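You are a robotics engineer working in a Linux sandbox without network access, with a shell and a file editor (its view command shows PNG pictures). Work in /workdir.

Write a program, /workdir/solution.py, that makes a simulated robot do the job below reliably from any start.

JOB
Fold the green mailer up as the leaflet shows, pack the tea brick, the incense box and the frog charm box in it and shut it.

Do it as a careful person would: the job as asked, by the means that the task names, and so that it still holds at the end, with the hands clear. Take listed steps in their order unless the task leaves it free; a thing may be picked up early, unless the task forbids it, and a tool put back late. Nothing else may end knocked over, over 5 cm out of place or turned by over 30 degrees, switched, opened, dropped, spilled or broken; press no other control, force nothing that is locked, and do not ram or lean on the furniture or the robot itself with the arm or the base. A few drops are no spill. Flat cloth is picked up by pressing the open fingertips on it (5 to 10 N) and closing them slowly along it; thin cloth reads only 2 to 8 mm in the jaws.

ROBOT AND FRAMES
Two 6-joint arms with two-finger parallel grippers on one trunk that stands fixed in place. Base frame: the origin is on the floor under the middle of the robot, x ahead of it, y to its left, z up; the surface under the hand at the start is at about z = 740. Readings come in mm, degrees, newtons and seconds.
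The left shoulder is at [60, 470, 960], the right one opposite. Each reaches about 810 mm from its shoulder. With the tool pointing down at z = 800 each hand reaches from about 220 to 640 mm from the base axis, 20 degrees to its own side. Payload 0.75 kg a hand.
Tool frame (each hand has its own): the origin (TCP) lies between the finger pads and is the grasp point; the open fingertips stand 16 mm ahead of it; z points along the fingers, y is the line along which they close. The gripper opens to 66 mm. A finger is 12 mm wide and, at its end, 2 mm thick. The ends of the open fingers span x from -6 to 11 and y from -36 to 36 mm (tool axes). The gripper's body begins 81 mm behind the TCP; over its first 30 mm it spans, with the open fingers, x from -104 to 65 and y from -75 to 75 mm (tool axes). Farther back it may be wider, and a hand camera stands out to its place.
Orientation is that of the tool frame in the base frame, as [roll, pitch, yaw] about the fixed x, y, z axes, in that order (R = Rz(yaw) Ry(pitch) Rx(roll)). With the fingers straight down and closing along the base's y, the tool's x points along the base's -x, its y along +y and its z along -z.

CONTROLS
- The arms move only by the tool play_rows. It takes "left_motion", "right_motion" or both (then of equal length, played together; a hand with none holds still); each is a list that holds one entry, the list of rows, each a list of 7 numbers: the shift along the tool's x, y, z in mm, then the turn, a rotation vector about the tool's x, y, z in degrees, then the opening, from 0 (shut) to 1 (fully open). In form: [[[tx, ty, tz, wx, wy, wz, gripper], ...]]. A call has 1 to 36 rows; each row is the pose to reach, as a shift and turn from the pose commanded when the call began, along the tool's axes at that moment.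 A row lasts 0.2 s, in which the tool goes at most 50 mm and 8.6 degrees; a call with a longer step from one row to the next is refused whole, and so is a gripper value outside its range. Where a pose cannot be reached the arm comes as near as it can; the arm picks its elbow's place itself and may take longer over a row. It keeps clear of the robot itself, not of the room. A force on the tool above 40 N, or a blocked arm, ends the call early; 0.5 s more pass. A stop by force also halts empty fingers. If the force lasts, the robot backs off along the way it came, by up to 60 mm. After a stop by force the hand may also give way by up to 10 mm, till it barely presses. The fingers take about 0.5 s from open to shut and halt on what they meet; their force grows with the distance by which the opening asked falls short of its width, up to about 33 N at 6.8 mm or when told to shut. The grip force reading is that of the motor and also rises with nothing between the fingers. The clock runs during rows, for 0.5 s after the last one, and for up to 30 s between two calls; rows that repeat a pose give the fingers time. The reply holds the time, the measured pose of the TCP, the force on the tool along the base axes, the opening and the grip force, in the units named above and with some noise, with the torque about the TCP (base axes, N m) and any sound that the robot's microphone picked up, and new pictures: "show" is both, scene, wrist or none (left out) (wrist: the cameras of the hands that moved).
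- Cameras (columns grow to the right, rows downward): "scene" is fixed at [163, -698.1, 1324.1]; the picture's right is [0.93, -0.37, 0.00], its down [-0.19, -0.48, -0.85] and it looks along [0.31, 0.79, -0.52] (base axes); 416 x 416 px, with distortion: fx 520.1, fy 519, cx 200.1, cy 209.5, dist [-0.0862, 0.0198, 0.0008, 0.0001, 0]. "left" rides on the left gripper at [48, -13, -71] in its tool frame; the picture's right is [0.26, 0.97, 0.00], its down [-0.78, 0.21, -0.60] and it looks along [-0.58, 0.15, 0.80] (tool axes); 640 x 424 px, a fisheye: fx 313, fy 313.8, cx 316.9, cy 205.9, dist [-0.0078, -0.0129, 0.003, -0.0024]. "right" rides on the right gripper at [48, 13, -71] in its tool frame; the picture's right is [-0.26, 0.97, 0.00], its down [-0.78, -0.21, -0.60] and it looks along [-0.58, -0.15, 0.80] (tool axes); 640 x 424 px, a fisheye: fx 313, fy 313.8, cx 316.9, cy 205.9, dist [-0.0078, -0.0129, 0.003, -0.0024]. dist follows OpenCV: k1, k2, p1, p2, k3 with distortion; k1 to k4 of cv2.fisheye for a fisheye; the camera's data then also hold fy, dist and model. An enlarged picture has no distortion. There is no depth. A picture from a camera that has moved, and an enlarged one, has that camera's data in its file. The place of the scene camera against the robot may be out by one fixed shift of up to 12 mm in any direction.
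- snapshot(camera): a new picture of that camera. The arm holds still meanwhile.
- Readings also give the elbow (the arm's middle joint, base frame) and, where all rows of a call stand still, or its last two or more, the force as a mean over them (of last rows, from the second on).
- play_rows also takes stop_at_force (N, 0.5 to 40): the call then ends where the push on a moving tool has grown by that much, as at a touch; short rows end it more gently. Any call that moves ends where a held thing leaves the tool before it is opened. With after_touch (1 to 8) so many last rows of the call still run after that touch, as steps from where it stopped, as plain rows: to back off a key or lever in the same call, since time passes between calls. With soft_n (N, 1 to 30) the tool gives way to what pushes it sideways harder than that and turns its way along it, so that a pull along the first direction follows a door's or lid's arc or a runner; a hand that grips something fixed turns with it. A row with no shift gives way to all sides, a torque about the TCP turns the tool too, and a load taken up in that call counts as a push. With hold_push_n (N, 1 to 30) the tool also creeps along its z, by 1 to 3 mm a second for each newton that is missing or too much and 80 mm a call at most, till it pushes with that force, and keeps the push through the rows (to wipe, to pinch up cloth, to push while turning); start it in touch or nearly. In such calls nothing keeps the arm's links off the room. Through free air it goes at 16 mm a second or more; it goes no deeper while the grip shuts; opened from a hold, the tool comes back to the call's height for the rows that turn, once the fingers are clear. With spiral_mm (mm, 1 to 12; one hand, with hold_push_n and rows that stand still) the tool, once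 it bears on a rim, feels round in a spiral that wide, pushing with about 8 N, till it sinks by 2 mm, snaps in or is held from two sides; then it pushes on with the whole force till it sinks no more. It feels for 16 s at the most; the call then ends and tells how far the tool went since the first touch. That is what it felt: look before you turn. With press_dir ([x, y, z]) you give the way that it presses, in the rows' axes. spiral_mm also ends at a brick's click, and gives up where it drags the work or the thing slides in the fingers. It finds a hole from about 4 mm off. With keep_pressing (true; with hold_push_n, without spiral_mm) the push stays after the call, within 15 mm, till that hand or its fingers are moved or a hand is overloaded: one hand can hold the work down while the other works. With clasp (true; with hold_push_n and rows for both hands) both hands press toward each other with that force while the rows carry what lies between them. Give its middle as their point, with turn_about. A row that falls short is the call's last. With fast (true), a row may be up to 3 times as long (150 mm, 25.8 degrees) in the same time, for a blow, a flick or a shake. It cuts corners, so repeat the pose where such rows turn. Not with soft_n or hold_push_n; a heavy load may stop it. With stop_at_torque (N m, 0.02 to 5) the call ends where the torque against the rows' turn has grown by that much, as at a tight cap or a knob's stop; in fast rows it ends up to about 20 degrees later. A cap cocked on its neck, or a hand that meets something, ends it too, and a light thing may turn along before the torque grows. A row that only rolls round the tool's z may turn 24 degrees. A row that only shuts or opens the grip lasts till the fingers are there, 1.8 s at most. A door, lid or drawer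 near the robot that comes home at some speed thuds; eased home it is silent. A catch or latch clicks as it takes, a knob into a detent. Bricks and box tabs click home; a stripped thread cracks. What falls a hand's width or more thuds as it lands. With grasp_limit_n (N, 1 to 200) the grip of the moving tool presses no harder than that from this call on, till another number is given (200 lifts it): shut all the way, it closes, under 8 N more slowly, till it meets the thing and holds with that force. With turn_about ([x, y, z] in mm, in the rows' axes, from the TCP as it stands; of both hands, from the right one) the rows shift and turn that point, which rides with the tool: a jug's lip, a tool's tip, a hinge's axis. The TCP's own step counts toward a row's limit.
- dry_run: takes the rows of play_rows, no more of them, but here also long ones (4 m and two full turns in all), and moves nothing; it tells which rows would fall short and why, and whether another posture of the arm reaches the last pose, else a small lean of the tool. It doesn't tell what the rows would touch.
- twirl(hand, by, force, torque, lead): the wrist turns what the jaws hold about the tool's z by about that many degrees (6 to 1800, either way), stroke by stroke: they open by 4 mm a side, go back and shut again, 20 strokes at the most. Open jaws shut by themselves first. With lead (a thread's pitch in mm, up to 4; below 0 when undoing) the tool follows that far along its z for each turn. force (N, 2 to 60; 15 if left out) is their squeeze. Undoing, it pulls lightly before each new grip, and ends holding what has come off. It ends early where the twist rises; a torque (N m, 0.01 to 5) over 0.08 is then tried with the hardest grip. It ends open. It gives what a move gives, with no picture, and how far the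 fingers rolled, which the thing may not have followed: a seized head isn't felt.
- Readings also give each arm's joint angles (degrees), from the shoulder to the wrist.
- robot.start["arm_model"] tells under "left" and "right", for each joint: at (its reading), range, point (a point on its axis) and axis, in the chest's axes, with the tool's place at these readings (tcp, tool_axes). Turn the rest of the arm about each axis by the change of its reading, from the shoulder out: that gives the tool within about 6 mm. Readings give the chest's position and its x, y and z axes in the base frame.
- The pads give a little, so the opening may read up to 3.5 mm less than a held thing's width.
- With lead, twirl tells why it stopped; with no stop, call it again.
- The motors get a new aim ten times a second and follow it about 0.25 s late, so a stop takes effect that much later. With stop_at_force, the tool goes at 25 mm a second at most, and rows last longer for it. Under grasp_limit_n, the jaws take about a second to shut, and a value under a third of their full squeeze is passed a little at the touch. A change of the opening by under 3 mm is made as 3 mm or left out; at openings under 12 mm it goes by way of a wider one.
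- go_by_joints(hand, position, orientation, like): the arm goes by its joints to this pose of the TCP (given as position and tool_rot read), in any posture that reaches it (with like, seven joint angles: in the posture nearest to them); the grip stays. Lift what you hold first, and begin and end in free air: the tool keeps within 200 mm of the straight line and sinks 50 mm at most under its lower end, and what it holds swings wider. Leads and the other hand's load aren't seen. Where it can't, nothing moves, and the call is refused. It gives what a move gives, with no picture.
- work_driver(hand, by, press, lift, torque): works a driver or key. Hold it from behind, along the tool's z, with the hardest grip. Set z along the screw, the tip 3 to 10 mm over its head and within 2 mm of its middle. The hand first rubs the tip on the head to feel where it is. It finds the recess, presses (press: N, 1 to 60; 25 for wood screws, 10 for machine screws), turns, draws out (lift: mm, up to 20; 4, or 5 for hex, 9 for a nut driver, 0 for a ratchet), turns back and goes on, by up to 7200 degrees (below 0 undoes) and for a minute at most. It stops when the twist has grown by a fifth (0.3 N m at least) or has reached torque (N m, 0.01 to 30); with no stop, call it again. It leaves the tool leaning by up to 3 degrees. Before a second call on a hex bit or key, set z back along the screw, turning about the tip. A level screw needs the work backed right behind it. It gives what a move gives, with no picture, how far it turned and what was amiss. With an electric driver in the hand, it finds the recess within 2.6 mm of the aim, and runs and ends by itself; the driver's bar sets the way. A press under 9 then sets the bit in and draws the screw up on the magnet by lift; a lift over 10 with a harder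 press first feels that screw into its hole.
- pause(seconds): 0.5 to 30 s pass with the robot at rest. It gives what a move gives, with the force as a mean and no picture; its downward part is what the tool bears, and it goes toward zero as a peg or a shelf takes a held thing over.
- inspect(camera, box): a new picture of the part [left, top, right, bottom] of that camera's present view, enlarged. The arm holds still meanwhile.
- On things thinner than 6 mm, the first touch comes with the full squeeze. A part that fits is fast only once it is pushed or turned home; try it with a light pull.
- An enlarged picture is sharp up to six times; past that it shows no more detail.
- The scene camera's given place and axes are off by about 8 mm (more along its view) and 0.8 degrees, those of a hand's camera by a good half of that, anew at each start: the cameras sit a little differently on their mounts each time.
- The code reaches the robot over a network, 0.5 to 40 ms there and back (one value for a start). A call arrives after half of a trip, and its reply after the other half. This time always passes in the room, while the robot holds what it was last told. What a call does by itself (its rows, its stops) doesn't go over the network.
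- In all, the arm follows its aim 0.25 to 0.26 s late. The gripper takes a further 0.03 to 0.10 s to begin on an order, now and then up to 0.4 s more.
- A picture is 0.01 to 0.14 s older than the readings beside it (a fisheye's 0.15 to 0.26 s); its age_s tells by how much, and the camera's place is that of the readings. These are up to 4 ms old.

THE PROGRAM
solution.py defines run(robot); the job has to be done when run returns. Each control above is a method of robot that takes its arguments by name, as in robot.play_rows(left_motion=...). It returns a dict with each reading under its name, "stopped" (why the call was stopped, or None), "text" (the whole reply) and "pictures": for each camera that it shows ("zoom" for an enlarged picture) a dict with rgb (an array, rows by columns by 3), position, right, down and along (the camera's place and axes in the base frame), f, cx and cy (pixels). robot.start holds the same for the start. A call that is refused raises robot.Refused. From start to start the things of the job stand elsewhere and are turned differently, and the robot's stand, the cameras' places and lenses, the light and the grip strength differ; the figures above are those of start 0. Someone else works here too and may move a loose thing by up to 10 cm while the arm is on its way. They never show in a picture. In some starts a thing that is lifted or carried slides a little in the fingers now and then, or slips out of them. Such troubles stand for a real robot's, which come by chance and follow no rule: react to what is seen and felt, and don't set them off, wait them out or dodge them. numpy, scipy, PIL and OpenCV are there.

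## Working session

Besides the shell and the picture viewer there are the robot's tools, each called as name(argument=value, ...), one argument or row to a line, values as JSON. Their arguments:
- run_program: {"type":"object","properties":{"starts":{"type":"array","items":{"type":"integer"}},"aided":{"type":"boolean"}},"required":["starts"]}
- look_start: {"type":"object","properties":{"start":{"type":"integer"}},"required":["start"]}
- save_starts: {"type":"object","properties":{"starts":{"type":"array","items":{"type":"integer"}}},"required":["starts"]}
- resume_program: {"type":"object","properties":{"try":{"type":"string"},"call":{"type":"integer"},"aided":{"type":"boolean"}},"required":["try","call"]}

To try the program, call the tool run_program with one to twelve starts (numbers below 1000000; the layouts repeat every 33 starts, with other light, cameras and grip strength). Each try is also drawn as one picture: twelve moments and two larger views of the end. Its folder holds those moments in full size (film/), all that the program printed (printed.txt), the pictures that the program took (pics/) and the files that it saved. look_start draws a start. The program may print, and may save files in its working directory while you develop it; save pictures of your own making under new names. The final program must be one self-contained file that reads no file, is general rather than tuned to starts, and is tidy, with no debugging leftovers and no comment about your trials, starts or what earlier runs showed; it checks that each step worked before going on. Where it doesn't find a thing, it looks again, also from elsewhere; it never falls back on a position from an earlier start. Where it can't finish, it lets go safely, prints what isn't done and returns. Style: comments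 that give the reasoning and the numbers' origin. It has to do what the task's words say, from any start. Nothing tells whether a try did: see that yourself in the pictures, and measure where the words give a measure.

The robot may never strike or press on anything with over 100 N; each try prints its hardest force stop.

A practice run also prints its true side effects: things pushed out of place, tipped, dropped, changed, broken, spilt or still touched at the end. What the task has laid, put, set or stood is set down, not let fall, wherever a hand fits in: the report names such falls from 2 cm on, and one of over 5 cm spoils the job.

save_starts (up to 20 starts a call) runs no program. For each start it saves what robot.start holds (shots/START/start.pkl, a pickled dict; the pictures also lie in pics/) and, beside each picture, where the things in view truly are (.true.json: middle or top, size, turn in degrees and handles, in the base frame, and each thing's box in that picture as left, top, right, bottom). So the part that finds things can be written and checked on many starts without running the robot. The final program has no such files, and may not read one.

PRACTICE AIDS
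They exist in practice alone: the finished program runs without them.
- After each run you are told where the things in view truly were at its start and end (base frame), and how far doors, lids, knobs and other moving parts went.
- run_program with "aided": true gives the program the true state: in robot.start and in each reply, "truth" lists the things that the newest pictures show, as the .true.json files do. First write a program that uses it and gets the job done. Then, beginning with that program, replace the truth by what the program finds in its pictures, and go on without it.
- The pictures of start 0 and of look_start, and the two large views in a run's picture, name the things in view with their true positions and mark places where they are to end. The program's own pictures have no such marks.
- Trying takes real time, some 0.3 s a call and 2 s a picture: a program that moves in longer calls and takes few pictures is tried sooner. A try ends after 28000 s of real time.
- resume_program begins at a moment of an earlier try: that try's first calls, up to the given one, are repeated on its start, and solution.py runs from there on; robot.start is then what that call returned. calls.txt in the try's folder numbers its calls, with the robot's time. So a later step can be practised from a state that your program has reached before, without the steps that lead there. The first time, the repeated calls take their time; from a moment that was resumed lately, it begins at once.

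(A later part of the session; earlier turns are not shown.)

```bash
cd /workdir && cat src/a_math.py src/b_arm.py src/c_card.py
```

```text
import itertools

import cv2
import numpy as np
from scipy.optimize import least_squares
from scipy.spatial.transform import Rotation

# Units are mm, degrees and newtons throughout.
X, Y, UP = np.eye(3)
NONE = np.zeros(3)
TABLE = 740.0


class Trouble(Exception):
    """A step did not work; the text says what is amiss."""


def vec(*numbers):
    return np.array(numbers, float)


def sin(angle):
    return np.sin(np.radians(angle))


def cos(angle):
    return np.cos(np.radians(angle))


def atan2(y, x):
    return np.degrees(np.arctan2(y, x))


def wrap(angle):
    return (angle + 180) % 360 - 180


def norm(v):
    return float(np.linalg.norm(v))


def turn(vector):
    return Rotation.from_rotvec(np.radians(vector)).as_matrix()


def turn_of(matrix):
    return np.degrees(Rotation.from_matrix(matrix).as_rotvec())


def ry(angle):
    c, s = cos(angle), sin(angle)
    return np.array([[c, 0, s], [0, 1, 0], [-s, 0, c]])


def rz(angle):
    c, s = cos(angle), sin(angle)
    return np.array([[c, -s, 0], [s, c, 0], [0, 0, 1]])


def upright(yaw, lean_x=0, lean_y=0):
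    """A tool that points down with its camera looking toward `yaw` (it closes across that way),
    then leant so that the wrist goes toward +x and +y by the given angles."""
    return turn([-lean_y, lean_x, 0]) @ rz(yaw) @ ry(180)


def steps(first, last, most):
    """Values after `first` up to `last`, at most `most` apart."""
    return np.linspace(first, last, int(np.ceil(abs(last - first) / most - 1e-9)) + 1)[1:]


# ---------------------------------------------------------------------------------------------------------------
# Arms and hands

# The hand in its tool frame, measured in the cameras' pictures. A finger tapers: for each z, its least and
# greatest x and its thickness. The blocks are the finger rail, the motor, the two cameras and the wrist.
TIP = vec(3.5, 0, 16)
FINGER = np.array([(-72, -23, 24, 31), (-62, -23, 24, 31), (-50, -31, 32, 27), (-41, -27, 28, 26), (-29, -22, 21, 23),
                   (-14, -14.5, 16, 16.5), (4, -6, 11, 8), (10, -2.5, 8, 4.5), (16, .5, 6.5, 1.5)])
BLOCKS = np.array([[(-30, -79, -98), (30, 79, -72)], [(-42, -36, -135), (35, 36, -72)],
                   [(35, -24, -92), (63, 24, -70)], [(-118, -23, -130), (-75, 23, -97)],
                   [(-85, -20, -136), (-40, 20, -110)], [(-30, -30, -230), (30, 30, -135)]], float)
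# The trunk's deck overhangs the near edge of the table: how far it juts out, and its lower and upper side.
DECK = (175, 815, 855)


def block_points(low, high, spacing=12):
    axes = [np.linspace(a, b, int((b - a) / spacing) + 2) for a, b in zip(low, high)]
    points = np.stack(np.meshgrid(*axes, indexing='ij'), -1).reshape(-1, 3)
    return points[((points == low) | (points == high)).any(1)]


BODY_POINTS = np.vstack([block_points(*block) for block in BLOCKS])
FINGER_POINTS = np.array([(x, y, z) for z, a, b, t in FINGER for x in np.linspace(a, b, 4) for y in (0, t / 2, t)])


def hand_points(tcp, axes, grip):
    finger = FINGER_POINTS + 33 * grip * Y
    return np.vstack([finger, finger * [1, -1, 1], BODY_POINTS]) @ axes.T + tcp


def hand_distance(tcp, axes, grip, points):
    """How near the given points come to a hand; 0 where one is inside it, and 50 at most."""
    local = (points - tcp) @ axes
    local = local[(np.abs(local + (28, 0, 107)) < (140, 130, 173)).all(1)]
    if not len(local):
        return 50.0
    outside = np.maximum(np.abs(local - BLOCKS.mean(1)[:, None]) - np.diff(BLOCKS, axis=1) / 2, 0)
    body = np.sqrt(np.einsum('bpk,bpk->bp', outside, outside).min())
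    x, y, z = local[:, 0], np.abs(local[:, 1]) - 33 * grip, local[:, 2]
    low, high, thick = (np.interp(z, FINGER[:, 0], FINGER[:, k]) for k in (1, 2, 3))
    gaps = np.c_[.9 * np.maximum(low - x, x - high), np.maximum(-y, .9 * (y - thick)), np.maximum(z - 16, -72 - z)]
    return min(body, np.linalg.norm(np.maximum(gaps, 0), axis=1).min(), 50.0)


def deck_distance(points):
    front, low, high = DECK
    above = np.maximum(points[:, 2] - high, low - points[:, 2])
    return np.hypot(np.maximum(points[:, 0] - front, 0), np.maximum(above, 0)).min()


class Arm:
    """One arm: its kinematics, its calibration and what it was last told."""

    REAL = [0, 1, 3, 4, 5, 6]  # the third of the seven joints listed is fixed

    def __init__(self, start, name):
        model = start['arm_model'][name]
        points = np.array(model['point'])[self.REAL]
        self.name, self.sign = name, 1 if name == 'left' else -1
        self.limits = np.array(model['range'])[self.REAL]
        self.shoulder = points[1] + np.round(start['chest position'])
        upper = points[2] - points[1]
        self.upper, self.fore = norm(upper), norm(points[4] - points[2])
        self.reach = norm(model['tcp'] - points[4])
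        self.kink = atan2(norm(upper[:2]), upper[2]) - model['at'][1]
        # What the readings are off by: six joint zeros, the arm's foot, the camera's place and its turn.
        self.errors = np.zeros(15)
        self.read(start)
        self.goal, self.sent = self.q.copy(), self.q.copy()
        self.grip, self.push = self.gap / 66, NONE

    def chain(self, q):
        """TCP, tool axes, and a point and the axis of each joint."""
        waist = rz(-self.sign * q[0])
        forearm = waist @ ry(q[1] + q[2])
        rolled = forearm @ rz(-self.sign * q[3])
        tool = rolled @ ry(q[4]) @ rz(-self.sign * q[5])
        elbow = self.shoulder + self.upper * waist @ vec(sin(q[1] + self.kink), 0, cos(q[1] + self.kink))
        wrist = elbow + self.fore * forearm[:, 2]
        points = np.array([self.shoulder, self.shoulder, elbow, wrist, wrist, wrist])
        axes = np.array([-self.sign * UP, waist[:, 1], waist[:, 1], -self.sign * forearm[:, 2], rolled[:, 1],
                         -self.sign * tool[:, 2]])
        return wrist + self.reach * tool[:, 2], tool, points, axes

    def jacobian(self, q):
        tcp, _, points, axes = self.chain(q)
        return np.vstack([np.radians(np.cross(axes, tcp - points).T), axes.T])

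    def read(self, reply):
        """Take the readings over. The pose is given more finely than the joints, so it refines them."""
        if self.name + '_position' not in reply:
            return
        q = np.array(reply[self.name + '_joint angles'])[self.REAL]
        tcp, tool = self.chain(q)[:2]
        seen = Rotation.from_euler('xyz', reply[self.name + '_tool_rot'], degrees=True).as_matrix()
        miss = np.r_[reply[self.name + '_position'] - tcp, turn_of(seen @ tool.T)]
        weight = vec(10, 10, 10, 20, 20, 20)
        system = np.vstack([self.jacobian(q) * weight[:, None], 30 * np.eye(6)])
        self.q = q + np.linalg.lstsq(system, np.r_[miss * weight, np.zeros(6)], rcond=None)[0]
        self.gap = reply[self.name + '_finger_gap']
        self.force = np.array(reply[self.name + '_wrist_force'])

    def pose(self, q, errors=None):
        """Where the TCP and its axes truly are when the joints read q."""
        errors = self.errors if errors is None else errors
        tcp, tool = self.chain(q + errors[:6])[:2]
        return tcp + errors[6:9], tool

    def postures(self, tcp, tool):
        """The joint readings that give this true pose: none, or the wrist bent either way."""
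        to_wrist = tcp - self.errors[6:9] - self.reach * tool[:, 2] - self.shoulder
        span, bearing = norm(to_wrist), atan2(to_wrist[1], to_wrist[0])
        if span > self.upper + self.fore - 2 or span < 100:
            return []
        slope = atan2(norm(to_wrist[:2]), to_wrist[2])
        upper = slope - np.degrees(np.arccos((self.upper ** 2 + span ** 2 - self.fore ** 2) / (2 * self.upper * span)))
        fore = slope + np.degrees(np.arccos((self.fore ** 2 + span ** 2 - self.upper ** 2) / (2 * self.fore * span)))
        rest = (rz(bearing) @ ry(fore)).T @ tool
        roll, bend = atan2(rest[1, 2], rest[0, 2]), atan2(norm(rest[:2, 2]), rest[2, 2])
        spin = atan2(rest[2, 1], -rest[2, 0])
        found = [vec(-self.sign * bearing, upper - self.kink, fore - upper + self.kink, -self.sign * wrap(roll + half),
                     way * bend, -self.sign * wrap(spin + half)) - self.errors[:6] for half, way in ((0, 1), (180, -1))]
        return [q for q in found if self.margin(q) > 1]

    def margin(self, q):
        return min((q - self.limits[:, 0]).min(), (self.limits[:, 1] - q).min())

    def ease(self, q):
        """Degrees to spare before a joint's stop, or the stretched elbow or wrist, where control gets poor."""
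        return min(self.margin(q) + 15, abs(q[4]), q[2] - self.kink)

    def command(self, q, heading):
        """The joints to ask for so that the soft arm is at q and exerts self.push, its joints going the ways `heading`.

        Sag, friction band and stiffness (N m per degree) are fitted to the gap between commands and readings.
        """
        tcp, _, points, axes = self.chain(q)
        at_wrist, at_tcp = (-(np.cross(p - points, UP) * axes).sum(1) for p in (points[4], tcp))
        sag = vec(0, -1.22 * at_wrist[1] / 400, -.33 * at_wrist[2] / 250, -.0023 * at_tcp[3], -.001 * at_tcp[4], 0)
        band = vec(.18, 1.05 * at_wrist[1] / 400, .4 * at_wrist[2] / 250, .15, .25, .15)
        torque = np.cross(axes, tcp - points) @ self.push / 1000
        # Under load the friction is less sure, so a lead that would take from the push is left out.
        heading = np.where(heading * torque < -.3, 0, heading)
        return q + sag + band * heading + torque / vec(2.6, 3.8, 6.2, 1.1, 2.2, .5)

    def camera(self, picture, q, errors=None):
        """A picture of the hand's camera, with the camera put where it truly was."""
        errors = self.errors if errors is None else errors
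        (read_at, read_axes), (at, axes) = self.chain(q)[:2], self.pose(q, errors)
        change = axes @ turn(errors[12:]) @ read_axes.T
        place = at + axes @ (read_axes.T @ (picture['position'] - read_at) + errors[9:12])
        return dict(picture, position=place, **{k: change @ picture[k] for k in ('right', 'down', 'along')})


# ---------------------------------------------------------------------------------------------------------------
# The mailer
#
# Its frame has the origin on the table under the middle of the base, x toward the lid and y to the left. The
# die-cut was measured in enlarged pictures of the flat blank. The card is 3 mm thick and hinges about its middle.

CARD = 3.0
WALL, LID, TUCK, TUCK_END = 50.5, 117.6, 215.0, 277.7  # creases and end along x
EAR, WING, SIDE, TOP, INNER, INNER_END = 84.9, 77.1, 88.3, 155.2, 162.1, 228.1  # and along y


def both(half):
    return half + [(x, -y) for x, y in half[::-1]]


def mirrored(outline, x=1, y=1):
    return [(a * x, b * y) for a, b in outline][::x * y]


def die_cut():
    """For each panel: the one it hangs on, the way from that to it, its crease's distance that way, its outline."""
    ear = [(116, EAR), (114.6, 106.7), (99.8, 132.1), (58, 132.1), (54.1, 128.2), (53.8, EAR)]
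    wing = [(210.2, WING), (189.2, 135.8), (162, 135.8), (138.9, 115.7), (126.6, 99.5), (121.3, 85.1), (120.3, WING)]
    panels = {
        'base': (None, X, 0, both([(WALL, SIDE), (-WALL, SIDE)])),
        'front': ('base', -X, WALL, both([(-WALL, 86), (-117.8, 86), (-117.8, 10.8), (-110, 7.7), (-107, 2)])),
        'back': ('base', X, WALL, both([(LID, 86), (WALL, 86)])),
        'lid': ('back', X, LID, both([(TUCK, 78.1), (LID, 78.1)])),
        'tuck': ('lid', X, TUCK, both([(TUCK_END, 51.1), (274.6, 61.4), (266.3, 69.6), (255.8, 72.8), (TUCK, 72.8)]))}
    for s in (1, -1):
        panels['front ear', s] = ('front', s * Y, EAR, mirrored(ear, -1, s))
        panels['back ear', s] = ('back', s * Y, EAR, mirrored(ear, 1, s))
        panels['wing', s] = ('lid', s * Y, WING, mirrored(wing, 1, s))
        panels['side', s] = ('base', s * Y, SIDE, mirrored([(52, SIDE), (52, TOP), (-52, TOP), (-52, SIDE)], 1, s))
        panels['top', s] = (('side', s), s * Y, TOP, mirrored([(48, TOP), (48, INNER), (-48, INNER), (-48, TOP)], 1, s))
        panels['inner', s] = (('top', s), s * Y, INNER, mirrored(
            [(48, INNER), (45, INNER_END), (9, INNER_END), (8, 231.2), (-8, 231.2), (-9, INNER_END), (-45, INNER_END),
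             (-48, INNER)], 1, s))
    return {name: (parent, way, crease, np.c_[outline, np.full(len(outline), CARD / 2)])
            for name, (parent, way, crease, outline) in panels.items()}


def fill(outline, spacing=7):
    """Points over a flat panel and along its edges."""
    low, high = outline.min(0), outline.max(0)
    contour = outline[:, :2].astype(np.float32)
    inside = [(x, y, CARD / 2) for x in np.arange(low[0], high[0], spacing) for y in np.arange(low[1], high[1], spacing)
              if cv2.pointPolygonTest(contour, (x, y), False) > 0]
    edges = [np.linspace(a, b, int(norm(b - a) / spacing) + 2) for a, b in zip(outline, np.roll(outline, -1, 0))]
    return np.vstack([np.reshape(inside, (-1, 3))] + edges)


PANELS = die_cut()
PANEL_POINTS = {name: fill(panel[3]) for name, panel in PANELS.items()}


def folded(folds, axes=np.eye(3), shift=NONE):
    """For each panel the turn and shift that take it from the flat blank to its place."""
    placed = {None: (axes, shift)}
    for name, (parent, way, crease, _) in PANELS.items():
        axes, shift = placed[parent]
        hinge, fold = way * crease + UP * CARD / 2, turn(np.cross(way, UP) * folds.get(name, 0))
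        placed[name] = axes @ fold, shift + axes @ (hinge - fold @ hinge)
    return placed


def set_after(angle):
    """Where a crease comes to rest after being bent this far: it keeps a good half, beyond the first 10 degrees."""
    return .57 * max(angle - 10, 0)


class Flap:
    """Creases that are bent together, and the point of a panel's cut edge by which they are worked."""

    def __init__(self, creases, panel, edge, gives=()):
        self.creases, self.panel, self.edge, self.gives = creases, panel, edge, dict(gives)
        self.way = PANELS[panel][1]

    def along(self, angle):
        """The way from the crease to the edge, when the flap is bent by `angle`."""
        return self.way * cos(angle) + UP * sin(angle)

    def tool(self, stance, lean):
        """A hand that leans the flap's way. The stance tells how far it looks, and leans, to the left of that."""
        look, aside = stance
        return turn(np.cross(UP, self.way) * lean) @ rz(atan2(self.way[1], self.way[0])) @ upright(look, 0, aside)


class Mailer:
    """Where the mailer lies and how far each crease is folded."""

    def __init__(self, x, y, yaw, folds=()):
        self.x, self.y, self.yaw = x, y, yaw
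        self.folds = {**dict.fromkeys(PANELS, 0.0), **dict(folds)}

    @property
    def origin(self):
        return vec(self.x, self.y, TABLE)

    def changed(self, changes):
        """A copy with other values for 'x', 'y', 'yaw' or folds."""
        place = [changes.get(k, getattr(self, k)) for k in ('x', 'y', 'yaw')]
        return Mailer(*place, {name: changes.get(name, fold) for name, fold in self.folds.items()})

    def value(self, key):
        return self.folds[key] if key in self.folds else getattr(self, key)

    def placements(self):
        return folded(self.folds, rz(self.yaw), self.origin)

    def cloud(self, without=()):
        placed = self.placements()
        return np.vstack([points @ placed[name][0].T + placed[name][1] for name, points in PANEL_POINTS.items()
                          if name not in without])
```

```bash
cd /workdir && cat src/e_move.py src/f_job.py src/z_dev.py src/mk.sh src/dry.py src/t2.py
```

```text
# ---------------------------------------------------------------------------------------------------------------
# Moving the hands

class Pose:
    """A hand's pose in the mailer's frame: the point midway between the fingertips, the tool's axes, the opening
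    (0 to 1) and the force that the hand is to exert."""

    def __init__(self, at, axes, grip=0., push=NONE):
        self.at, self.axes, self.grip, self.push = np.array(at, float), axes, grip, np.array(push, float)

    def moved(self, step=NONE, **changes):
        return Pose(**{**vars(self), 'at': self.at + step, **changes})

    def turned(self, point, vector):
        spin = turn(vector)
        return Pose(point + spin @ (self.at - point), spin @ self.axes, self.grip, self.push)


def finger_at(point, axes, toward, grip=1., push=NONE):
    """The pose that puts the end of one finger's pad at `point`: the finger that the other lies `toward` from."""
    return Pose(point + axes[:, 1] * np.sign(axes[:, 1] @ toward) * 33 * grip, axes, grip, push)


class Hands:
    """Moves the two hands. Poses are written for the left hand and side; face(-1) mirrors them for the right."""

    PARK = vec(5, -25, 125, 0, 75, 0)  # joints: folded up high over the arm's own side

    def __init__(self, robot):
        self.robot = robot
        self.arms = {1: Arm(robot.start, 'left'), -1: Arm(robot.start, 'right')}
        self.mailer, self.things = None, {}
        self.face(1)

    def face(self, side):
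        self.side, self.mirror = side, np.diag([1., side, 1.])
        self.own, self.other = self.arms[side], self.arms[-side]

    def call(self, control, **arguments):
        reply = getattr(self.robot, control)(**arguments)
        for arm in self.arms.values():
            arm.read(reply)
        return reply

    def photo(self, arm):
        picture = developed(self.call('snapshot', camera=arm.name)['pictures'][arm.name])
        return arm, arm.q.copy(), picture

    @property
    def frame(self):
        return rz(self.mailer.yaw) @ self.mirror

    def to_base(self, pose):
        axes = self.frame @ pose.axes @ self.mirror
        return self.mailer.origin + self.frame @ pose.at - axes @ TIP, axes

    def pose_of(self, arm, q):
        tcp, axes = arm.pose(q)
        return Pose(self.frame.T @ (tcp + axes @ TIP - self.mailer.origin), self.frame.T @ axes @ self.mirror,
                    arm.grip, self.frame.T @ arm.push)

    def where(self, arm):
        return self.pose_of(arm, arm.q)

    def aim(self, arm):
        return self.pose_of(arm, arm.goal)

    def anchor(self, arm):
        """Rows count from the pose last commanded; a move by joints to where the arm stands makes that known."""
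        q = arm.q.copy()
        tcp, axes = arm.chain(q)[:2]
        self.call('go_by_joints', hand=arm.name, position=tcp.tolist(), like=np.insert(q, 2, 0).tolist(),
                  orientation=Rotation.from_matrix(axes).as_euler('xyz', degrees=True).tolist())
        arm.sent, arm.goal, arm.push = q, arm.q.copy(), NONE

    def track(self, arm, poses, speed=15, spin=5, q=None):
        """Rows (joints, opening, force) along straight lines through the poses, from the arm's goal or from q."""
        last, q = (self.aim(arm), arm.goal) if q is None else (poses[0], q)
        rows = []
        for pose in poses:
            change = turn_of(last.axes.T @ pose.axes)
            for k in steps(0, 1, 1 / max(1, norm(pose.at - last.at) / speed, norm(change) / spin)):
                between = Pose(last.at + k * (pose.at - last.at), last.axes @ turn(k * change))
                nearby = [p for p in arm.postures(*self.to_base(between)) if np.abs(p - q).max() < 45]
                if not nearby:
                    raise Trouble(f'the {arm.name} hand cannot reach {between.at.round()}')
                q = nearby[0]
                rows.append((q, last.grip + k * (pose.grip - last.grip),
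                             self.frame @ (last.push + k * (pose.push - last.push))))
            last = pose
        return rows

    def play(self, tracks, **options):
        """Plays rows for one or both arms ({arm: rows}), after checking that the hands miss each other."""
        count = max(map(len, tracks.values())) + 3  # the last rows let the arms settle
        tracks = {arm: rows + rows[-1:] * (count - len(rows)) for arm, rows in tracks.items()}
        for k in range(count - 3):
            states = [tracks[arm][k] if arm in tracks else (arm.goal, arm.grip) for arm in self.arms.values()]
            left, right = [(*arm.pose(state[0]), state[1]) for arm, state in zip(self.arms.values(), states)]
            if hand_distance(*left, hand_points(*right)) < 3:
                raise Trouble('the hands would meet')
        commands = {}
        for arm, rows in tracks.items():
            commands[arm], since, heading, still = [(arm.sent, arm.grip)], arm.goal.copy(), np.zeros(6), 0
            for q, grip, arm.push in rows:
                # Friction opposes the way that each joint goes. At rest it fades, and a lead kept up against it
                # would turn into some 10 N on whatever the hand touches.
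                still = still + 1 if np.allclose(q, arm.goal, atol=1e-3) else 0
                went = np.abs(q - since) > .05
                heading[went], since[went], arm.goal = np.sign(q - since)[went], q[went], q
                heading *= still < 2
                commands[arm].append((arm.command(q, heading), grip))
        # A row may go 50 mm and 8.6 degrees; longer ones are split, for both arms alike.
        rows = {arm: [] for arm in tracks}
        for k in range(count):
            ends = [(*arm.chain(c[k][0])[:2], *arm.chain(c[k + 1][0])[:2]) for arm, c in commands.items()]
            parts = max(1, *(max(norm(b - a) / 45, norm(turn_of(m.T @ n)) / 8) for a, m, b, n in ends))
            for arm, c in commands.items():
                rows[arm] += [(c[k][0] + s * (c[k + 1][0] - c[k][0]), c[k + 1][1]) for s in steps(0, 1, 1 / parts)]
        for first in range(0, len(rows[arm]), 36):
            motions = {}
            for arm in rows:
                start, axes = arm.chain(arm.sent)[:2]
                motion = []
                for arm.sent, arm.grip in rows[arm][first:first + 36]:
                    tcp, tool = arm.chain(arm.sent)[:2]
                    motion.append(np.r_[axes.T @ (tcp - start), turn_of(axes.T @ tool), np.clip(arm.grip, 0, 1)].tolist())
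                motions[arm.name + '_motion'] = [motion]
            reply = self.call('play_rows', **motions, **options)
            if reply['stopped'] or 'short' in reply['text']:
                for arm in self.arms.values():
                    self.anchor(arm)
                raise Trouble(f'a move was cut short: {reply["stopped"] or "out of reach"}')

    def go(self, arm, *poses, speed=15, spin=5, **options):
        self.play({arm: self.track(arm, poses, speed, spin)}, **options)

    def go_both(self, own, other, speed=15, spin=5):
        self.play({arm: self.track(arm, poses, speed, spin) for arm, poses in ((self.own, own), (self.other, other))})

    def obstacles(self, arm, without=()):
        """Points on all that the arm has to miss: the mailer, the other things and the other arm."""
        other = self.arms[-arm.sign]
        elbow, wrist = other.chain(other.goal)[2][2:4]
        clouds = [hand_points(*other.pose(other.goal), other.grip), *self.things.values()]
        clouds += [np.linspace(elbow, wrist, 15) + 30 * way for way in (X, -X, UP, -UP)]
        return np.vstack(clouds + ([self.mailer.cloud(without)] if self.mailer else []))

    def room(self, arm, q, grip, cloud):
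        """The hand's distance from the nearest obstacle, the deck and the table."""
        tcp, axes = arm.pose(q)
        points = hand_points(tcp, axes, grip)
        return min(hand_distance(tcp, axes, grip, cloud), deck_distance(points) - 8, points[:, 2].min() - TABLE)

    def swing(self, arm, q, grip):
        """Goes to the joints q through free air: directly, else by way of higher or parked postures."""
        cloud, wide = self.obstacles(arm), max(grip, arm.grip)
        need = min(25, *(.7 * self.room(arm, end, wide, cloud) for end in (arm.goal, q)))

        def raised(end, step):
            tcp, axes = arm.pose(end)
            return [p for p in arm.postures(tcp + step, axes) if p[4] * end[4] > 0]

        def leg(a, b):
            pace = np.abs((b - a) * [2.2, 2.2, 1.6, .9, 1, .8]).max()
            return [a + k * (b - a) for k in steps(0, 1, 6 / max(pace, 6))]

        ways = [vec(0, arm.sign * out, up) for up, out in ((50, 0), (100, 30), (60, 100), (170, 80))]
        starts, ends = ([[]] + [raised(end, way) for way in ways] for end in (arm.goal, q))
        routes = sorted(itertools.product(range(5), repeat=2), key=sum)
        for middle, (first, last) in itertools.product(([], [self.PARK]), routes):
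            stops = [arm.goal, *starts[first], *middle, *ends[last], q]
            route = [p for a, b in zip(stops, stops[1:]) for p in leg(a, b)]
            if all(self.room(arm, p, arm.grip + (grip - arm.grip) * k / len(route), cloud) >= need
                   for k, p in enumerate(route)):
                opening = np.linspace(arm.grip, grip, len(route) + 1)[1:]
                return self.play({arm: [(p, g, NONE) for p, g in zip(route, opening)]})
        raise Trouble(f'no free way for the {arm.name} hand')

    def rehearse(self, arm, poses):
        """The best posture for a stroke: degrees to spare along it, and its rows."""
        best = (0, None)
        for q in arm.postures(*self.to_base(poses[0])):
            try:
                rows = self.track(arm, poses, 25, 10, q)
            except Trouble:
                continue
            best = max(best, (min(arm.ease(row[0]) for row in rows), rows), key=lambda option: option[0])
        return best

    def approach(self, arm, poses):
        """Goes to the first of the poses, in the posture that suits the whole stroke."""
        ease, rows = self.rehearse(arm, poses)
        if ease < 8:
            raise Trouble(f'the {arm.name} hand cannot make its stroke')
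        self.swing(arm, rows[0][0], poses[0].grip)

    def park(self, arm):
        self.swing(arm, self.PARK, arm.grip)

    def sweep(self, arm, poses):
        """Points on all that the hand passes through in a stroke."""
        rows = self.rehearse(arm, poses)[1]
        if not rows:
            raise Trouble(f'the {arm.name} hand cannot make its stroke')
        points = np.vstack([hand_points(*arm.pose(q), grip) for q, grip, _ in rows])
        return points[np.unique(np.floor(points / 11), axis=0, return_index=True)[1]]

    def free_poses(self, arm, point, avoid):
        """Poses of the shut hand on a point of the card that keep clear of `avoid`: roomy, easy, upright ones first."""
        options = []
        for yaw, lean, way in itertools.product(range(0, 360, 30), (0, 12, 24, 34, 42), range(0, 360, 30)):
            pose = Pose(point, upright(yaw, lean * cos(way), lean * sin(way)))
            ease = max((arm.ease(q) for q in arm.postures(*self.to_base(pose))), default=0) if lean or not way else 0
            if ease > 20:
                options.append((.3 * min(ease, 45) - .15 * lean, pose))
        options.sort(key=lambda option: -option[0])
        for need in (35, 22, 10):
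            for _, pose in options:
                tcp, axes = self.to_base(pose)
                body = BODY_POINTS @ axes.T + tcp
                if deck_distance(body) > 22 and body[:, 2].min() > TABLE + 12 and hand_distance(tcp, axes, 0, avoid) > need:
                    yield pose


# ---------------------------------------------------------------------------------------------------------------
# The job

class Job(Hands):
    # Joints from which a hand sees the blank. They differ as much as they can, so that the views tell the
    # errors of the arm's joints apart from those of the camera's mount.
    SURVEY = [(45, 5, 100, 0, 65, -20), (69, 39, 59, -36, 85, -112), (39, 54, 42, 9, 90, -144), (26, 30, 98, 51, 77, -43),
              (28, 1, 142, 70, 54, -42), (38, 21, 128, 149, 30, 75), (74, 45, 58, -13, 85, 76), (60, 5, 95, 0, 75, 40)]

    def survey(self):
        """Looks at the flat blank from many postures, which places it and calibrates both arms against it."""
        for arm in self.arms.values():
            self.anchor(arm)
        self.park(self.arms[-1])
        for _ in range(3):
            views = []
            for arm in self.arms.values():
                for q in self.SURVEY:
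                    self.swing(arm, vec(*q), 1)
                    views.append(self.photo(arm))
                self.park(arm)
            mailer, _ = search_blank([arm.camera(picture, q) for arm, q, picture in views])
            mailer, agreeing = fit_arms(views, mailer)
            if agreeing >= 6:
                self.mailer = mailer
                return views
        raise Trouble('the flat mailer was not found')


import pickle, time, traceback
from PIL import Image
np.set_printoptions(precision=1, suppress=True, linewidth=200)
TRUE={'front wall':'front','back wall':'back','lid':'lid','tuck flap':'tuck'}
for _w,_s in(('left',1),('right',-1)):
    for _a,_b in(('front ear','front ear'),('back ear','back ear'),('lid wing','wing'),('outer wall','side'),('wall top','top'),('inner wall','inner')): TRUE[f'{_w} {_a}']=(_b,_s)
def short(k): return k if isinstance(k,str) else ''.join(w[0] for w in k[0].split()).upper()+'-+'[k[1]>0]
class Dev(Job):
    def __init__(s,robot):
        super().__init__(robot); s.log=[]; s.T={}; s.n=0; s.k=0; s.off=np.zeros(3)
        s.scene={k:v for k,v in robot.start.get('pictures',{}).get('scene',{}).items() if k!='rgb'}
        if 'STATE' in globals():
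            st=min(map(pickle.loads,STATE),key=lambda st:sum(norm(a.q-st['arms'][k]['q']) for k,a in s.arms.items()))
            for k,a in s.arms.items(): a.__dict__.update(st['arms'][k])
            s.__dict__.update(st['rest']); s.mailer=Mailer(*st['mailer']); s.face(s.side)
        s.note(robot.start,'start')
    def mark(s,name):
        m=s.mailer
        st={'arms':{k:a.__dict__ for k,a in s.arms.items()},'mailer':(m.x,m.y,m.yaw,m.folds),'rest':{k:v for k,v in s.__dict__.items() if k not in('robot','arms','own','other','mailer','log')}}
        pickle.dump(st,open(f'state_{name}.pkl','wb')); open('marks.txt','a').write(f'{name} {s.n}\n')
    def note(s,r,control):
        for t in r.get('truth') or []: s.T[t['name'].replace('green mailer ','')]=dict(t,n=s.n)
        m=s.mailer
        s.log.append(dict(r,control=control,n=s.n,side=s.side,mailer=m and (m.x,m.y,m.yaw,dict(m.folds)),arm={k:dict(q=a.q,goal=a.goal,gap=a.gap,errors=a.errors,grip=a.grip,sent=a.sent,push=a.push) for k,a in s.arms.items()}))
    def call(s,control,**kw):
        r=super().call(control,**kw); s.n+=1; s.note(r,control)
        odd=[l for l in r['text'].split('\n') if not l.startswith(('left_','right_','chest','time')) and 'joints allow' not in l and l.strip()]
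        if odd and control=='play_rows': print('!',s.n,str(odd)[:250])
        return r
    def true_place(s):
        t=s.T['green mailer']; A=[(0,0)]; B=[t['centre'][:2]]
        for n,xy in(('front wall',(-50.5,0)),('back wall',(50.5,0)),('left outer wall',(0,88.3)),('right outer wall',(0,-88.3))):
            if n in s.T and s.T[n]['n']==t['n']: A.append(xy); B.append(s.T[n]['pivot'][:2])
        A=np.array(A,float);B=np.array(B,float)
        return least_squares(lambda x:np.r_[(A@rz(x[2])[:2,:2].T+x[:2]-B).ravel(),wrap(x[2]-t['yaw']-90)],[*B[0],wrap(t['yaw']+90)]).x
    def true_folds(s,age=99999): return {k:s.T[n]['now'] for n,k in TRUE.items() if n in s.T and s.T[n]['n']>=s.n-age}
    def tie(s):
        p=s.true_place(); m=s.mailer; d=m.yaw-p[2]; s.off=np.r_[vec(m.x,m.y)-rz(d)[:2,:2]@p[:2],d]
    def cheat(s):
        s.show(); p=s.true_place(); xy=rz(s.off[2])[:2,:2]@p[:2]+s.off[:2]; s.mailer=Mailer(*xy,p[2]+s.off[2],{**s.mailer.folds,**s.true_folds(1)})
    def show(s,tag='',at=(40,0,40),mm=230,cams=()):
        P=s.mailer.origin+s.frame@vec(*at); sc=s.scene; uv=project(sc,P)[0]; r=mm*sc['f']/norm(P-sc['position'])
        out=s.call('inspect',camera='scene',box=[int(x) for x in(max(0,uv[0]-r),max(0,uv[1]-r),min(416,uv[0]+r),min(416,uv[1]+r))])
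        if not tag: return
        s.k+=1; Image.fromarray(out['pictures']['zoom']['rgb']).save(f'v{s.k:02d}_{tag}.png')
        for a in cams: Image.fromarray(s.photo(a)[2]['rgb']).save(f'v{s.k:02d}_{tag}_{a.name}.png')
        if not s.T: print(tag); return
        t=s.T['green mailer']; miss=lambda a:','.join('%.0f'%x for x in s.where(a).at-s.aim(a).at)
        print(tag,f'own {miss(s.own)} oth {miss(s.other)} m',*['%.0f'%x for x in(*s.true_place(),t['tilt'])],'|',s.changes())
    def peek(s,tag=''):
        s.show(); t=s.T['green mailer']; F=s.frame.T; a=s.own; o=s.other; p=s.true_place()
        f=lambda v,k=0:' '.join(f'%.{k}f'%x for x in v)
        print(tag,'at',f(s.where(a).at,1),'miss',f(s.where(a).at-s.aim(a).at,1),'F',f(F@a.force),'gap',a.gap,s.log[-2].get(a.name+'_finger_force'),'| oF',f(F@o.force),'| m',f((*p,t['tilt']),1),s.changes())
    def changes(s):
        seen=s.__dict__.setdefault('seen',{}); new={k:v for k,v in s.true_folds(1).items() if abs(v-seen.get(k,0))>.7}; seen.update(new)
        return ' '.join(f'{short(k)}={v:.1f}' for k,v in new.items())
    def report(s,*w): print('  ',*[round(x,1) if isinstance(x,float) else x for x in w])
    def report_view(s,tag): s.show(tag)
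    def locate(s): s.cheat()
    def save(s):
        pickle.dump(s.log,open('log.pkl','wb'))
def run(robot):
    b=Dev(robot)
    try: trial(b)
    except Exception as e:
        print('FAIL',b.n,repr(e)[:200],[f'{f.name}:{f.lineno}' for f in traceback.extract_tb(e.__traceback__)][1:7])
        if b.mailer: b.show('ERR')
    finally: b.save()
def zoom(s,arm,P,mm,tag):
    pic=s.photo(arm)[2]; cam=arm.camera(pic,arm.q); B=s.mailer.origin+s.frame@vec(*P); uv=project(cam,B)[0]; r=mm*cam['f']/norm(B-cam['position'])
    out=s.call('inspect',camera=arm.name,box=[int(x) for x in(max(0,uv[0]-r),max(0,uv[1]-r),min(640,uv[0]+r),min(424,uv[1]+r))])
    s.k+=1; Image.fromarray(out['pictures']['zoom']['rgb']).save(f'v{s.k:02d}_{tag}.png')
Dev.zoom=zoom
#!/bin/bash
# mk.sh trial.py  (ST=run/name embeds the marked states of those runs);  mk.sh alone builds the final program
cd /workdir/src; cat [a-y]_*.py > ../solution.py
if [ -n "$1" ]; then
  if [ -n "$ST" ]; then python3 - >> ../solution.py <<PY
import glob,sys,os
run,name='$ST'.split('/'); F=[f for r in run.split(',') for f in sorted(glob.glob(f'/workdir/runs/{r}*/state_{name}.pkl'))]
print('STATE=',[open(f,'rb').read() for f in F])
for f in F: d=os.path.dirname(f); print(os.path.basename(d),[l.strip() for l in open(d+'/marks.txt') if l.split()[0]==name],file=sys.stderr)
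PY
  fi
  cat z_dev.py lib.py "$@" >> ../solution.py
fi
python3 -m py_compile ../solution.py
# dry.py trial.py : runs a trial without the robot, printing margins per move
import pickle,glob,sys,time,os
open('/workdir/tmp/all.py','w').write(''.join(open(f).read() for f in sorted(glob.glob('/workdir/src/[a-y]_*.py'))+['/workdir/src/z_dev.py','/workdir/src/lib.py']+sys.argv[1:2]))
exec(compile(open('/workdir/tmp/all.py').read(),'/workdir/tmp/all.py','exec'))
class Fake: start=pickle.load(open('/workdir/shots/14/start.pkl','rb'))
class Dry(Dev):
    def __init__(s):
        super().__init__(Fake); s.mailer=Mailer(*eval(os.environ.get("M","350,0,-45"))); s.acc={}
        for a in s.arms.values(): a.goal=a.q=a.sent=s.PARK.copy()
    def call(s,c,**k):
        for a in s.arms.values(): a.q=a.goal.copy()
        return {'stopped':None,'text':''}
    def play(s,tr,**o):
        for a,rows in tr.items():
            o=s.arms[-a.sign]; O=hand_points(*o.pose(o.goal),o.grip); C=s.standing()
            for q,g,_ in rows:
                p,R=a.pose(q); P=hand_points(p,R,g)
                v=[a.ease(q),deck_distance(P),hand_distance(p,R,g,O) if len(tr)==1 else 60,P[-len(BODY_POINTS):,2].min()-TABLE]
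                s.acc[a.name]=np.minimum(s.acc.get(a.name,[999]*4),v)
        super().play(tr)
    def show(s,tag='',**k):
        if tag: print(f'{tag:10s}',*[f"{h} ease/deck/hand/table {v.round().astype(int)}" for h,v in s.acc.items()]); s.acc={}
    def cheat(s): pass
    def peek(s,t): pass
    def mark(s,n): pass
    def tie(s): pass
    def survey(s): pass
    def report(s,*w): w[0] in("pin","look","poke","choose") and print("  ",*w)
t=time.time(); trial(Dry()); print('cpu %.0f'%(time.time()-t))
FRONT=Flap(['front'],'front',(-117.8,45)); TUCKF=Flap(['tuck'],'tuck',(TUCK_END,20))
def trial(b):
    b.face(1)
    b.scoop(FRONT,45,[(22,35)],10); b.face(-1)
    b.scoop(TUCKF,50,[(150,-10),(170,0)],10); b.mark('scooped')
    b.locate(); b.lift_back(120); b.mark('lifted'); b.locate()
    b.raise_back(163); b.mark('back')
    b.raise_front(163); b.mark('front')
```

resume_program(
  try="056_start22",
  call=255,
  aided=true,
)

```text
start 22: the program ran to its end; ended at 700 s after 38 calls; force stops 0; side effects: post box is still touched; picture: runs/060_start22/film.png
truly, at the start (base frame, mm): green mailer middle [340.0, 6.0, 741.0], turned -85.0 degrees; tea brick middle [444.0, 275.0, 748.0], turned 142.0 degrees; green mailer inside top [344.0, 7.0, 743.0], turned -85.0 degrees; incense box middle [358.0, -316.0, 748.0], turned 128.0 degrees; frog charm box middle [476.0, -252.0, 748.0], turned 73.0 degrees; green mailer left back ear middle [413.0, 120.0, 741.0], turned to 0.0 degrees (shut 90.0, open 0.0); green mailer left outer wall middle [329.0, 128.0, 741.0], turned to -0.0 degrees (shut 90.0, open 0.0); green mailer left wall top middle [326.0, 164.0, 741.0], turned to -0.0 degrees (shut 90.0, open 0.0); green mailer left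 inner wall middle [323.0, 200.0, 741.0], turned to -0.0 degrees (shut 90.0, open 0.0); green mailer left lid wing middle [496.0, 122.0, 741.0], turned to 0.0 degrees (shut 90.0, open 0.0); green mailer back wall middle [424.0, 14.0, 741.0], turned to -0.0 degrees (shut 90.0, open 0.0); green mailer left front ear middle [248.0, 106.0, 741.0], turned to -0.0 degrees (shut 90.0, open 0.0); green mailer lid middle [506.0, 21.0, 741.0], turned to -0.0 degrees (shut 90.0, open 0.0); green mailer front wall middle [257.0, -1.0, 741.0], turned to 0.0 degrees (shut 90.0, open 0.0); green mailer right inner wall middle [358.0, -188.0, 741.0], turned to -0.0 degrees (shut 90.0, open 0.0); green mailer tuck flap middle [584.0, 28.0, 741.0], turned to -0.0 degrees (shut 90.0, open 0.0)
truly, at the end (base frame, mm): green mailer middle [383.0, 4.0, 741.0], turned -91.0 degrees; tea brick middle [444.0, 275.0, 748.0], turned 142.0 degrees; green mailer inside top [387.0, 4.0, 743.0], turned -91.0 degrees; incense box middle [358.0, -316.0, 748.0], turned 128.0 degrees; frog charm box middle [476.0, -252.0, 748.0], turned 73.0 degrees; green mailer right back ear middle [426.0, -89.0, 779.0], turned to 69.3 degrees (shut 90.0, open 0.0); green mailer right front ear middle [339.0, -88.0, 779.0], turned to 69.0 degrees (shut 90.0, open 0.0); green mailer right outer wall middle [382.0, -118.0, 742.0], turned to 0.0 degrees (shut 90.0, open 0.0); green mailer back wall middle [447.0, 3.0, 773.0], turned to 67.5 degrees (shut 90.0, open 0.0); green mailer front wall middle [321.0, 5.0, 772.0], turned to 68.7 degrees (shut 90.0, open 0.0); green mailer right wall top middle [381.0, -155.0, 742.0], turned to 0.3 degrees (shut 90.0, open 0.0); green mailer right lid wing middle [476.0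, -99.0, 848.0], turned to 0.0 degrees (shut 90.0, open 0.0); green mailer lid middle [478.0, 3.0, 849.0], turned to 0.2 degrees (shut 90.0, open 0.0); green mailer right inner wall middle [381.0, -191.0, 742.0], turned to -0.0 degrees (shut 90.0, open 0.0); green mailer left back ear middle [429.0, 97.0, 779.0], turned to 66.8 degrees (shut 90.0, open 0.0); green mailer left front ear middle [342.0, 98.0, 779.0], turned to 68.1 degrees (shut 90.0, open 0.0)
truly, parts that move: green mailer left back ear turns from 90 (shut) to 0 (open) degrees: 0 at the start, 0 to 66.8 on the way, 66.8 at the end; green mailer left outer wall turns from 90 (shut) to 0 (open) degrees: -0 at the start, -0 to -0 on the way, 0 at the end; green mailer left wall top turns from 90 (shut) to 0 (open) degrees: -0 at the start, -0 to 7.9 on the way, 0.7 at the end; green mailer left inner wall turns from 90 (shut) to 0 (open) degrees: -0 at the start, -0 to 79.9 on the way, 38.2 at the end; green mailer left lid wing turns from 90 (shut) to 0 (open) degrees: 0 at the start, 0 to 0.1 on the way, 0.1 at the end; green mailer back wall turns from 90 (shut) to 0 (open) degrees: -0 at the start, -0 to 82.8 on the way, 67.5 at the end; green mailer left front ear turns from 90 (shut) to 0 (open) degrees: -0 at the start, -0 to 68.2 on the way, 68.1 at the end; green mailer lid turns from 90 (shut) to 0 (open) degrees: -0 at the start, -0 to 0.3 on the way, 0.2 at the end
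   choose (90, 0) 32.0
   pin (12, 10) [ 0.1  0.2 -1. ]
   press [ 7.  9. 22.]
   press [ 2. -1. 10.]
loaded at 18.9 206.7 3.5 miss -1.7 3.2 -0.7 F -2 12 15 gap 36.0 6.1 | oF 1 -4 20 | m 383.2 4.6 -0.5 0.0 front=68.7 back=67.5 FE+=68.1 BE+=66.8 FE-=69.0 BE-=69.3
up at 18.5 156.6 68.6 miss -2.0 -2.3 -1.6 F -0 4 1 gap 11.8 0.0 | oF 1 -6 23 | m 383.3 3.9 -1.1 0.0 T+=7.9 I+=79.9
rest own 3,0,1 oth -0,-2,-1 m 383 4 -1 0 | T+=0.7 I+=38.2
   choose (90, -12) 24.9
   pin (10, -50) [ 0.2 -0.  -1. ]
   press [-1. -1. 24.]
! 290 ["left hand out of reach, approached as far as the arm can: row 16 (row 16: the arm can't take that pose from this posture; short by 9.0 mm and 4.0 degrees)"]
FAIL 292 Trouble('a move was cut short: out of reach') ['trial:1322', 'raise_side:1102', 'approach:710', 'swing:691', 'play:647']
ERR own -0,0,-1 oth 0,0,0 m 383 4 -1 0 |
```

```bash
cd /workdir && cat tmp/dump.py; python3 - <<'E'
import pickle,numpy as np
np.set_printoptions(precision=1,suppress=True,linewidth=200)
L=pickle.load(open('runs/060_start22/log.pkl','rb'))
for r in L[-14:]:
    print(r['n'],r['control'],r.get('left_joint angles'),r['arm'][1]['goal'],r['arm'][-1]['goal'])
print(L[-4]['text'])
import glob
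s=pickle.load(open('shots/22/start.pkl','rb')); print(s['arm_model']['left']['range'])
E
tail -8 runs/060_start22/calls.txt | cut -c1-300
```

```text
import sys
exec(open('/workdir/dev/env2.py').read())
L=load(sys.argv[1]); a0,a1=int(sys.argv[2]),int(sys.argv[3])
st=pickle.load(open('/workdir/shots/14/start.pkl','rb')); A={1:Arm(st,'left'),-1:Arm(st,'right')}
for d in L:
    if not a0<=d['n']<=a1: continue
    if d['control']!='play_rows':
        T=[t for t in d.get('truth') or [] if t['name']=='green mailer']
        print(d['n'],d['control'],*[(t['centre'],t['yaw']+90) for t in T]); continue
    m=Mailer(*d['mailer']); F=rz(m.yaw)@np.diag([1,d['side'],1]); o=[]
    for k in(d['side'],-d['side']):
        s=d['arm'][k]; f=lambda q:(lambda p,R:F.T@(p+R@TIP-m.origin))(*A[k].pose(q,s['errors']))
        o.append(f"{f(s['goal']).round().astype(int)} miss {f(s['q'])-f(s['goal'])} gap {s['gap']:.0f} F {(F.T@d[A[k].name+'_wrist_force']).round().astype(int)}")
    print(d['n'],'%.0f'%d['time'],' | '.join(o))
280 inspect None [  38.9   24.1   95.1    7.    55.6 -146.4] [  54.6   53.3   63.8    2.6   51.3 -155.8]
281 play_rows [38.7, 24.0, 0.0, 94.9, 6.8, 55.4, -146.5] [  38.9   24.1   95.1    7.    55.6 -146.4] [  54.6   53.3   63.8    2.6   51.3 -155.8]
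282 play_rows [38.7, 24.0, 0.0, 95.0, 6.8, 55.4, -146.5] [  38.9   24.1   95.1    7.    55.6 -146.4] [  54.6   47.6   62.6    2.5   58.2 -155.6]
283 play_rows [25.1, -5.3, 0.0, 105.2, 0.0, 65.0, -0.3] [ 25.  -5. 105.   0.  65.   0.] [  54.6   47.6   62.6    2.5   58.2 -155.6]
284 play_rows [25.0, -5.3, 0.0, 105.0, 0.1, 65.1, -0.3] [ 25.  -5. 105.   0.  65.   0.] [ 55.   42.5  74.8 -10.5  57.1 122. ]
285 play_rows [25.0, -5.3, 0.0, 105.0, 0.1, 65.1, -0.3] [ 25.  -5. 105.   0.  65.   0.] [ 55.   42.5  74.8 -10.5  57.1 122. ]
286 play_rows [25.0, -5.3, 0.0, 105.0, 0.1, 65.1, -0.3] [ 25.  -5. 105.   0.  65.   0.] [ 55.   46.4  75.5 -11.2  52.7 123.2]
287 play_rows [25.0, -5.3, 0.0, 104.9, 0.1, 65.1, -0.3] [ 25.  -5. 105.   0.  65.   0.] [ 55.   47.7  75.5 -11.4  51.4 123.5]
288 play_rows [25.0, -5.3, 0.0, 104.9, 0.1, 65.1, -0.3] [ 25.  -5. 105.   0.  65.   0.] [ 54.9  47.6  75.4 -11.3  51.6 123.4]
289 play_rows [25.0, -5.3, 0.0, 104.9, 0.1, 65.1, -0.3] [ 25.  -5. 105.   0.  65.   0.] [ 54.9  47.6  75.4 -11.3  51.6 123.4]
290 play_rows [25.8, 13.1, 0.0, 101.1, -71.6, 0.4, -5.1] [  26.2   28.7   98.3 -151.   -58.6    4.7] [ 54.9  47.6  75.4 -11.3  51.6 123.4]
291 go_by_joints [25.8, 13.4, 0.0, 101.1, -71.3, 0.4, -5.4] [  26.2   28.7   98.3 -151.   -58.6    4.7] [ 54.9  47.6  75.4 -11.3  51.6 123.4]
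292 go_by_joints [25.8, 13.4, 0.0, 101.1, -71.3, 0.4, -5.4] [ 25.8  13.3 101.1 -71.3   0.4  -5.4] [ 54.9  47.6  75.4 -11.3  51.6 123.4]
293 inspect None [ 25.8  13.3 101.1 -71.3   0.4  -5.4] [ 54.9  47.6  75.3 -11.3  51.7 123.5]
time: 698.0
left_position: [584.0, 217.7, 1033.7]
left_tool_rot: [114.9, 11.9, 70.0]
left_wrist_force: [-5.4, 2.3, 2.2]
left_ft_torque: [0.07, 0.04, 0.11]
left_finger_gap: 65.6
left_finger_force: 0.0
left_joint angles: [25.8, 13.1, 0.0, 101.1, -71.6, 0.4, -5.1]
left_elbow: [173.0, 415.0, 1239.0]
left hand out of reach, approached as far as the arm can: row 16 (row 16: the arm can't take that pose from this posture; short by 9.0 mm and 4.0 degrees)
right_position: [391.9, -51.1, 758.5]
right_tool_rot: [170.8, 5.2, 117.5]
right_wrist_force: [0.6, -0.7, 24.2]
right_ft_torque: [0.24, -0.06, 0.07]
right_finger_gap: 0.0
right_finger_force: 25.4
right_joint angles: [54.9, 47.6, 0.0, 75.3, -11.3, 51.7, 123.5]
right_elbow: [210.7, -256.2, 1118.0]
left joints allow a turn about the tool's z of: [270.0, -360.0]
chest position: [-0.4, 0.2, 960.0]
chest axes: [[1.0, 0.0, 0.0003], [0.0, 1.0, 0.0], [-0.0003, 0.0, 1.0]]
[[-175.0, 175.0], [-104.0, 70.0], [0.0, 0.0], [2.0, 178.0], [-175.0, 175.0], [-105.0, 126.0], [-175.0, 175.0]]
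286 689.1 s play_rows
287 691.4 s play_rows
288 693.0 s play_rows
289 694.3 s play_rows
290 698.0 s play_rows
291 698.8 s go_by_joints
292 699.5 s go_by_joints
293 699.5 s inspect
```

```bash
cd /workdir/src && python3 - <<'E'
s=open('e_move.py').read()
old=s[s.index("    def anchor(self, arm):"):s.index("    def track(self")]
new='''    def by_joints(self, arm, q):
        tcp, axes = arm.chain(q)[:2]
        self.call('go_by_joints', hand=arm.name, position=tcp.tolist(), like=np.insert(q, 2, 0).tolist(),
                  orientation=Rotation.from_matrix(axes).as_euler('xyz', degrees=True).tolist())
        arm.sent, arm.goal, arm.push = q, arm.q.copy(), NONE

    def anchor(self, arm):
        """Rows count from the pose last commanded; a move by joints to where the arm stands makes that known."""
        self.by_joints(arm, arm.q.copy())

'''
s=s.replace(old,new)
old="""                opening = np.linspace(arm.grip, grip, len(route) + 1)[1:]
                return self.play({arm: [(p, g, NONE) for p, g in zip(route, opening)]})
"""
new="""                rows = [(p, g, NONE) for p, g in zip(route, np.linspace(arm.grip, grip, len(route) + 1)[1:])]
                # Rows cannot take the wrist through its stretched posture, so those parts are done by joints.
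                for stretched, part in itertools.groupby(rows, key=lambda row: abs(row[0][4]) < 15):
                    part = list(part)
                    if jump:
                        self.by_joints(arm, part[0][0])
                    if not stretched:
                        self.play({arm: part})
                    jump = stretched
                return
"""
assert old in s
s=s.replace(old,new).replace("        routes = sorted(itertools.product(range(5), repeat=2), key=sum)\n","        routes, jump = sorted(itertools.product(range(5), repeat=2), key=sum), False\n")
open('e_move.py','w').write(s)
s=open('dry.py').read()
s=s.replace("    def play(s,tr","    def by_joints(s,a,q): a.goal=a.q=a.sent=q.copy()\n    def play(s,tr")
open('dry.py','w').write(s)
E
ST=056/ears4 ./mk.sh t3.py
```

```text
056_start22 ['ears4 255']
```

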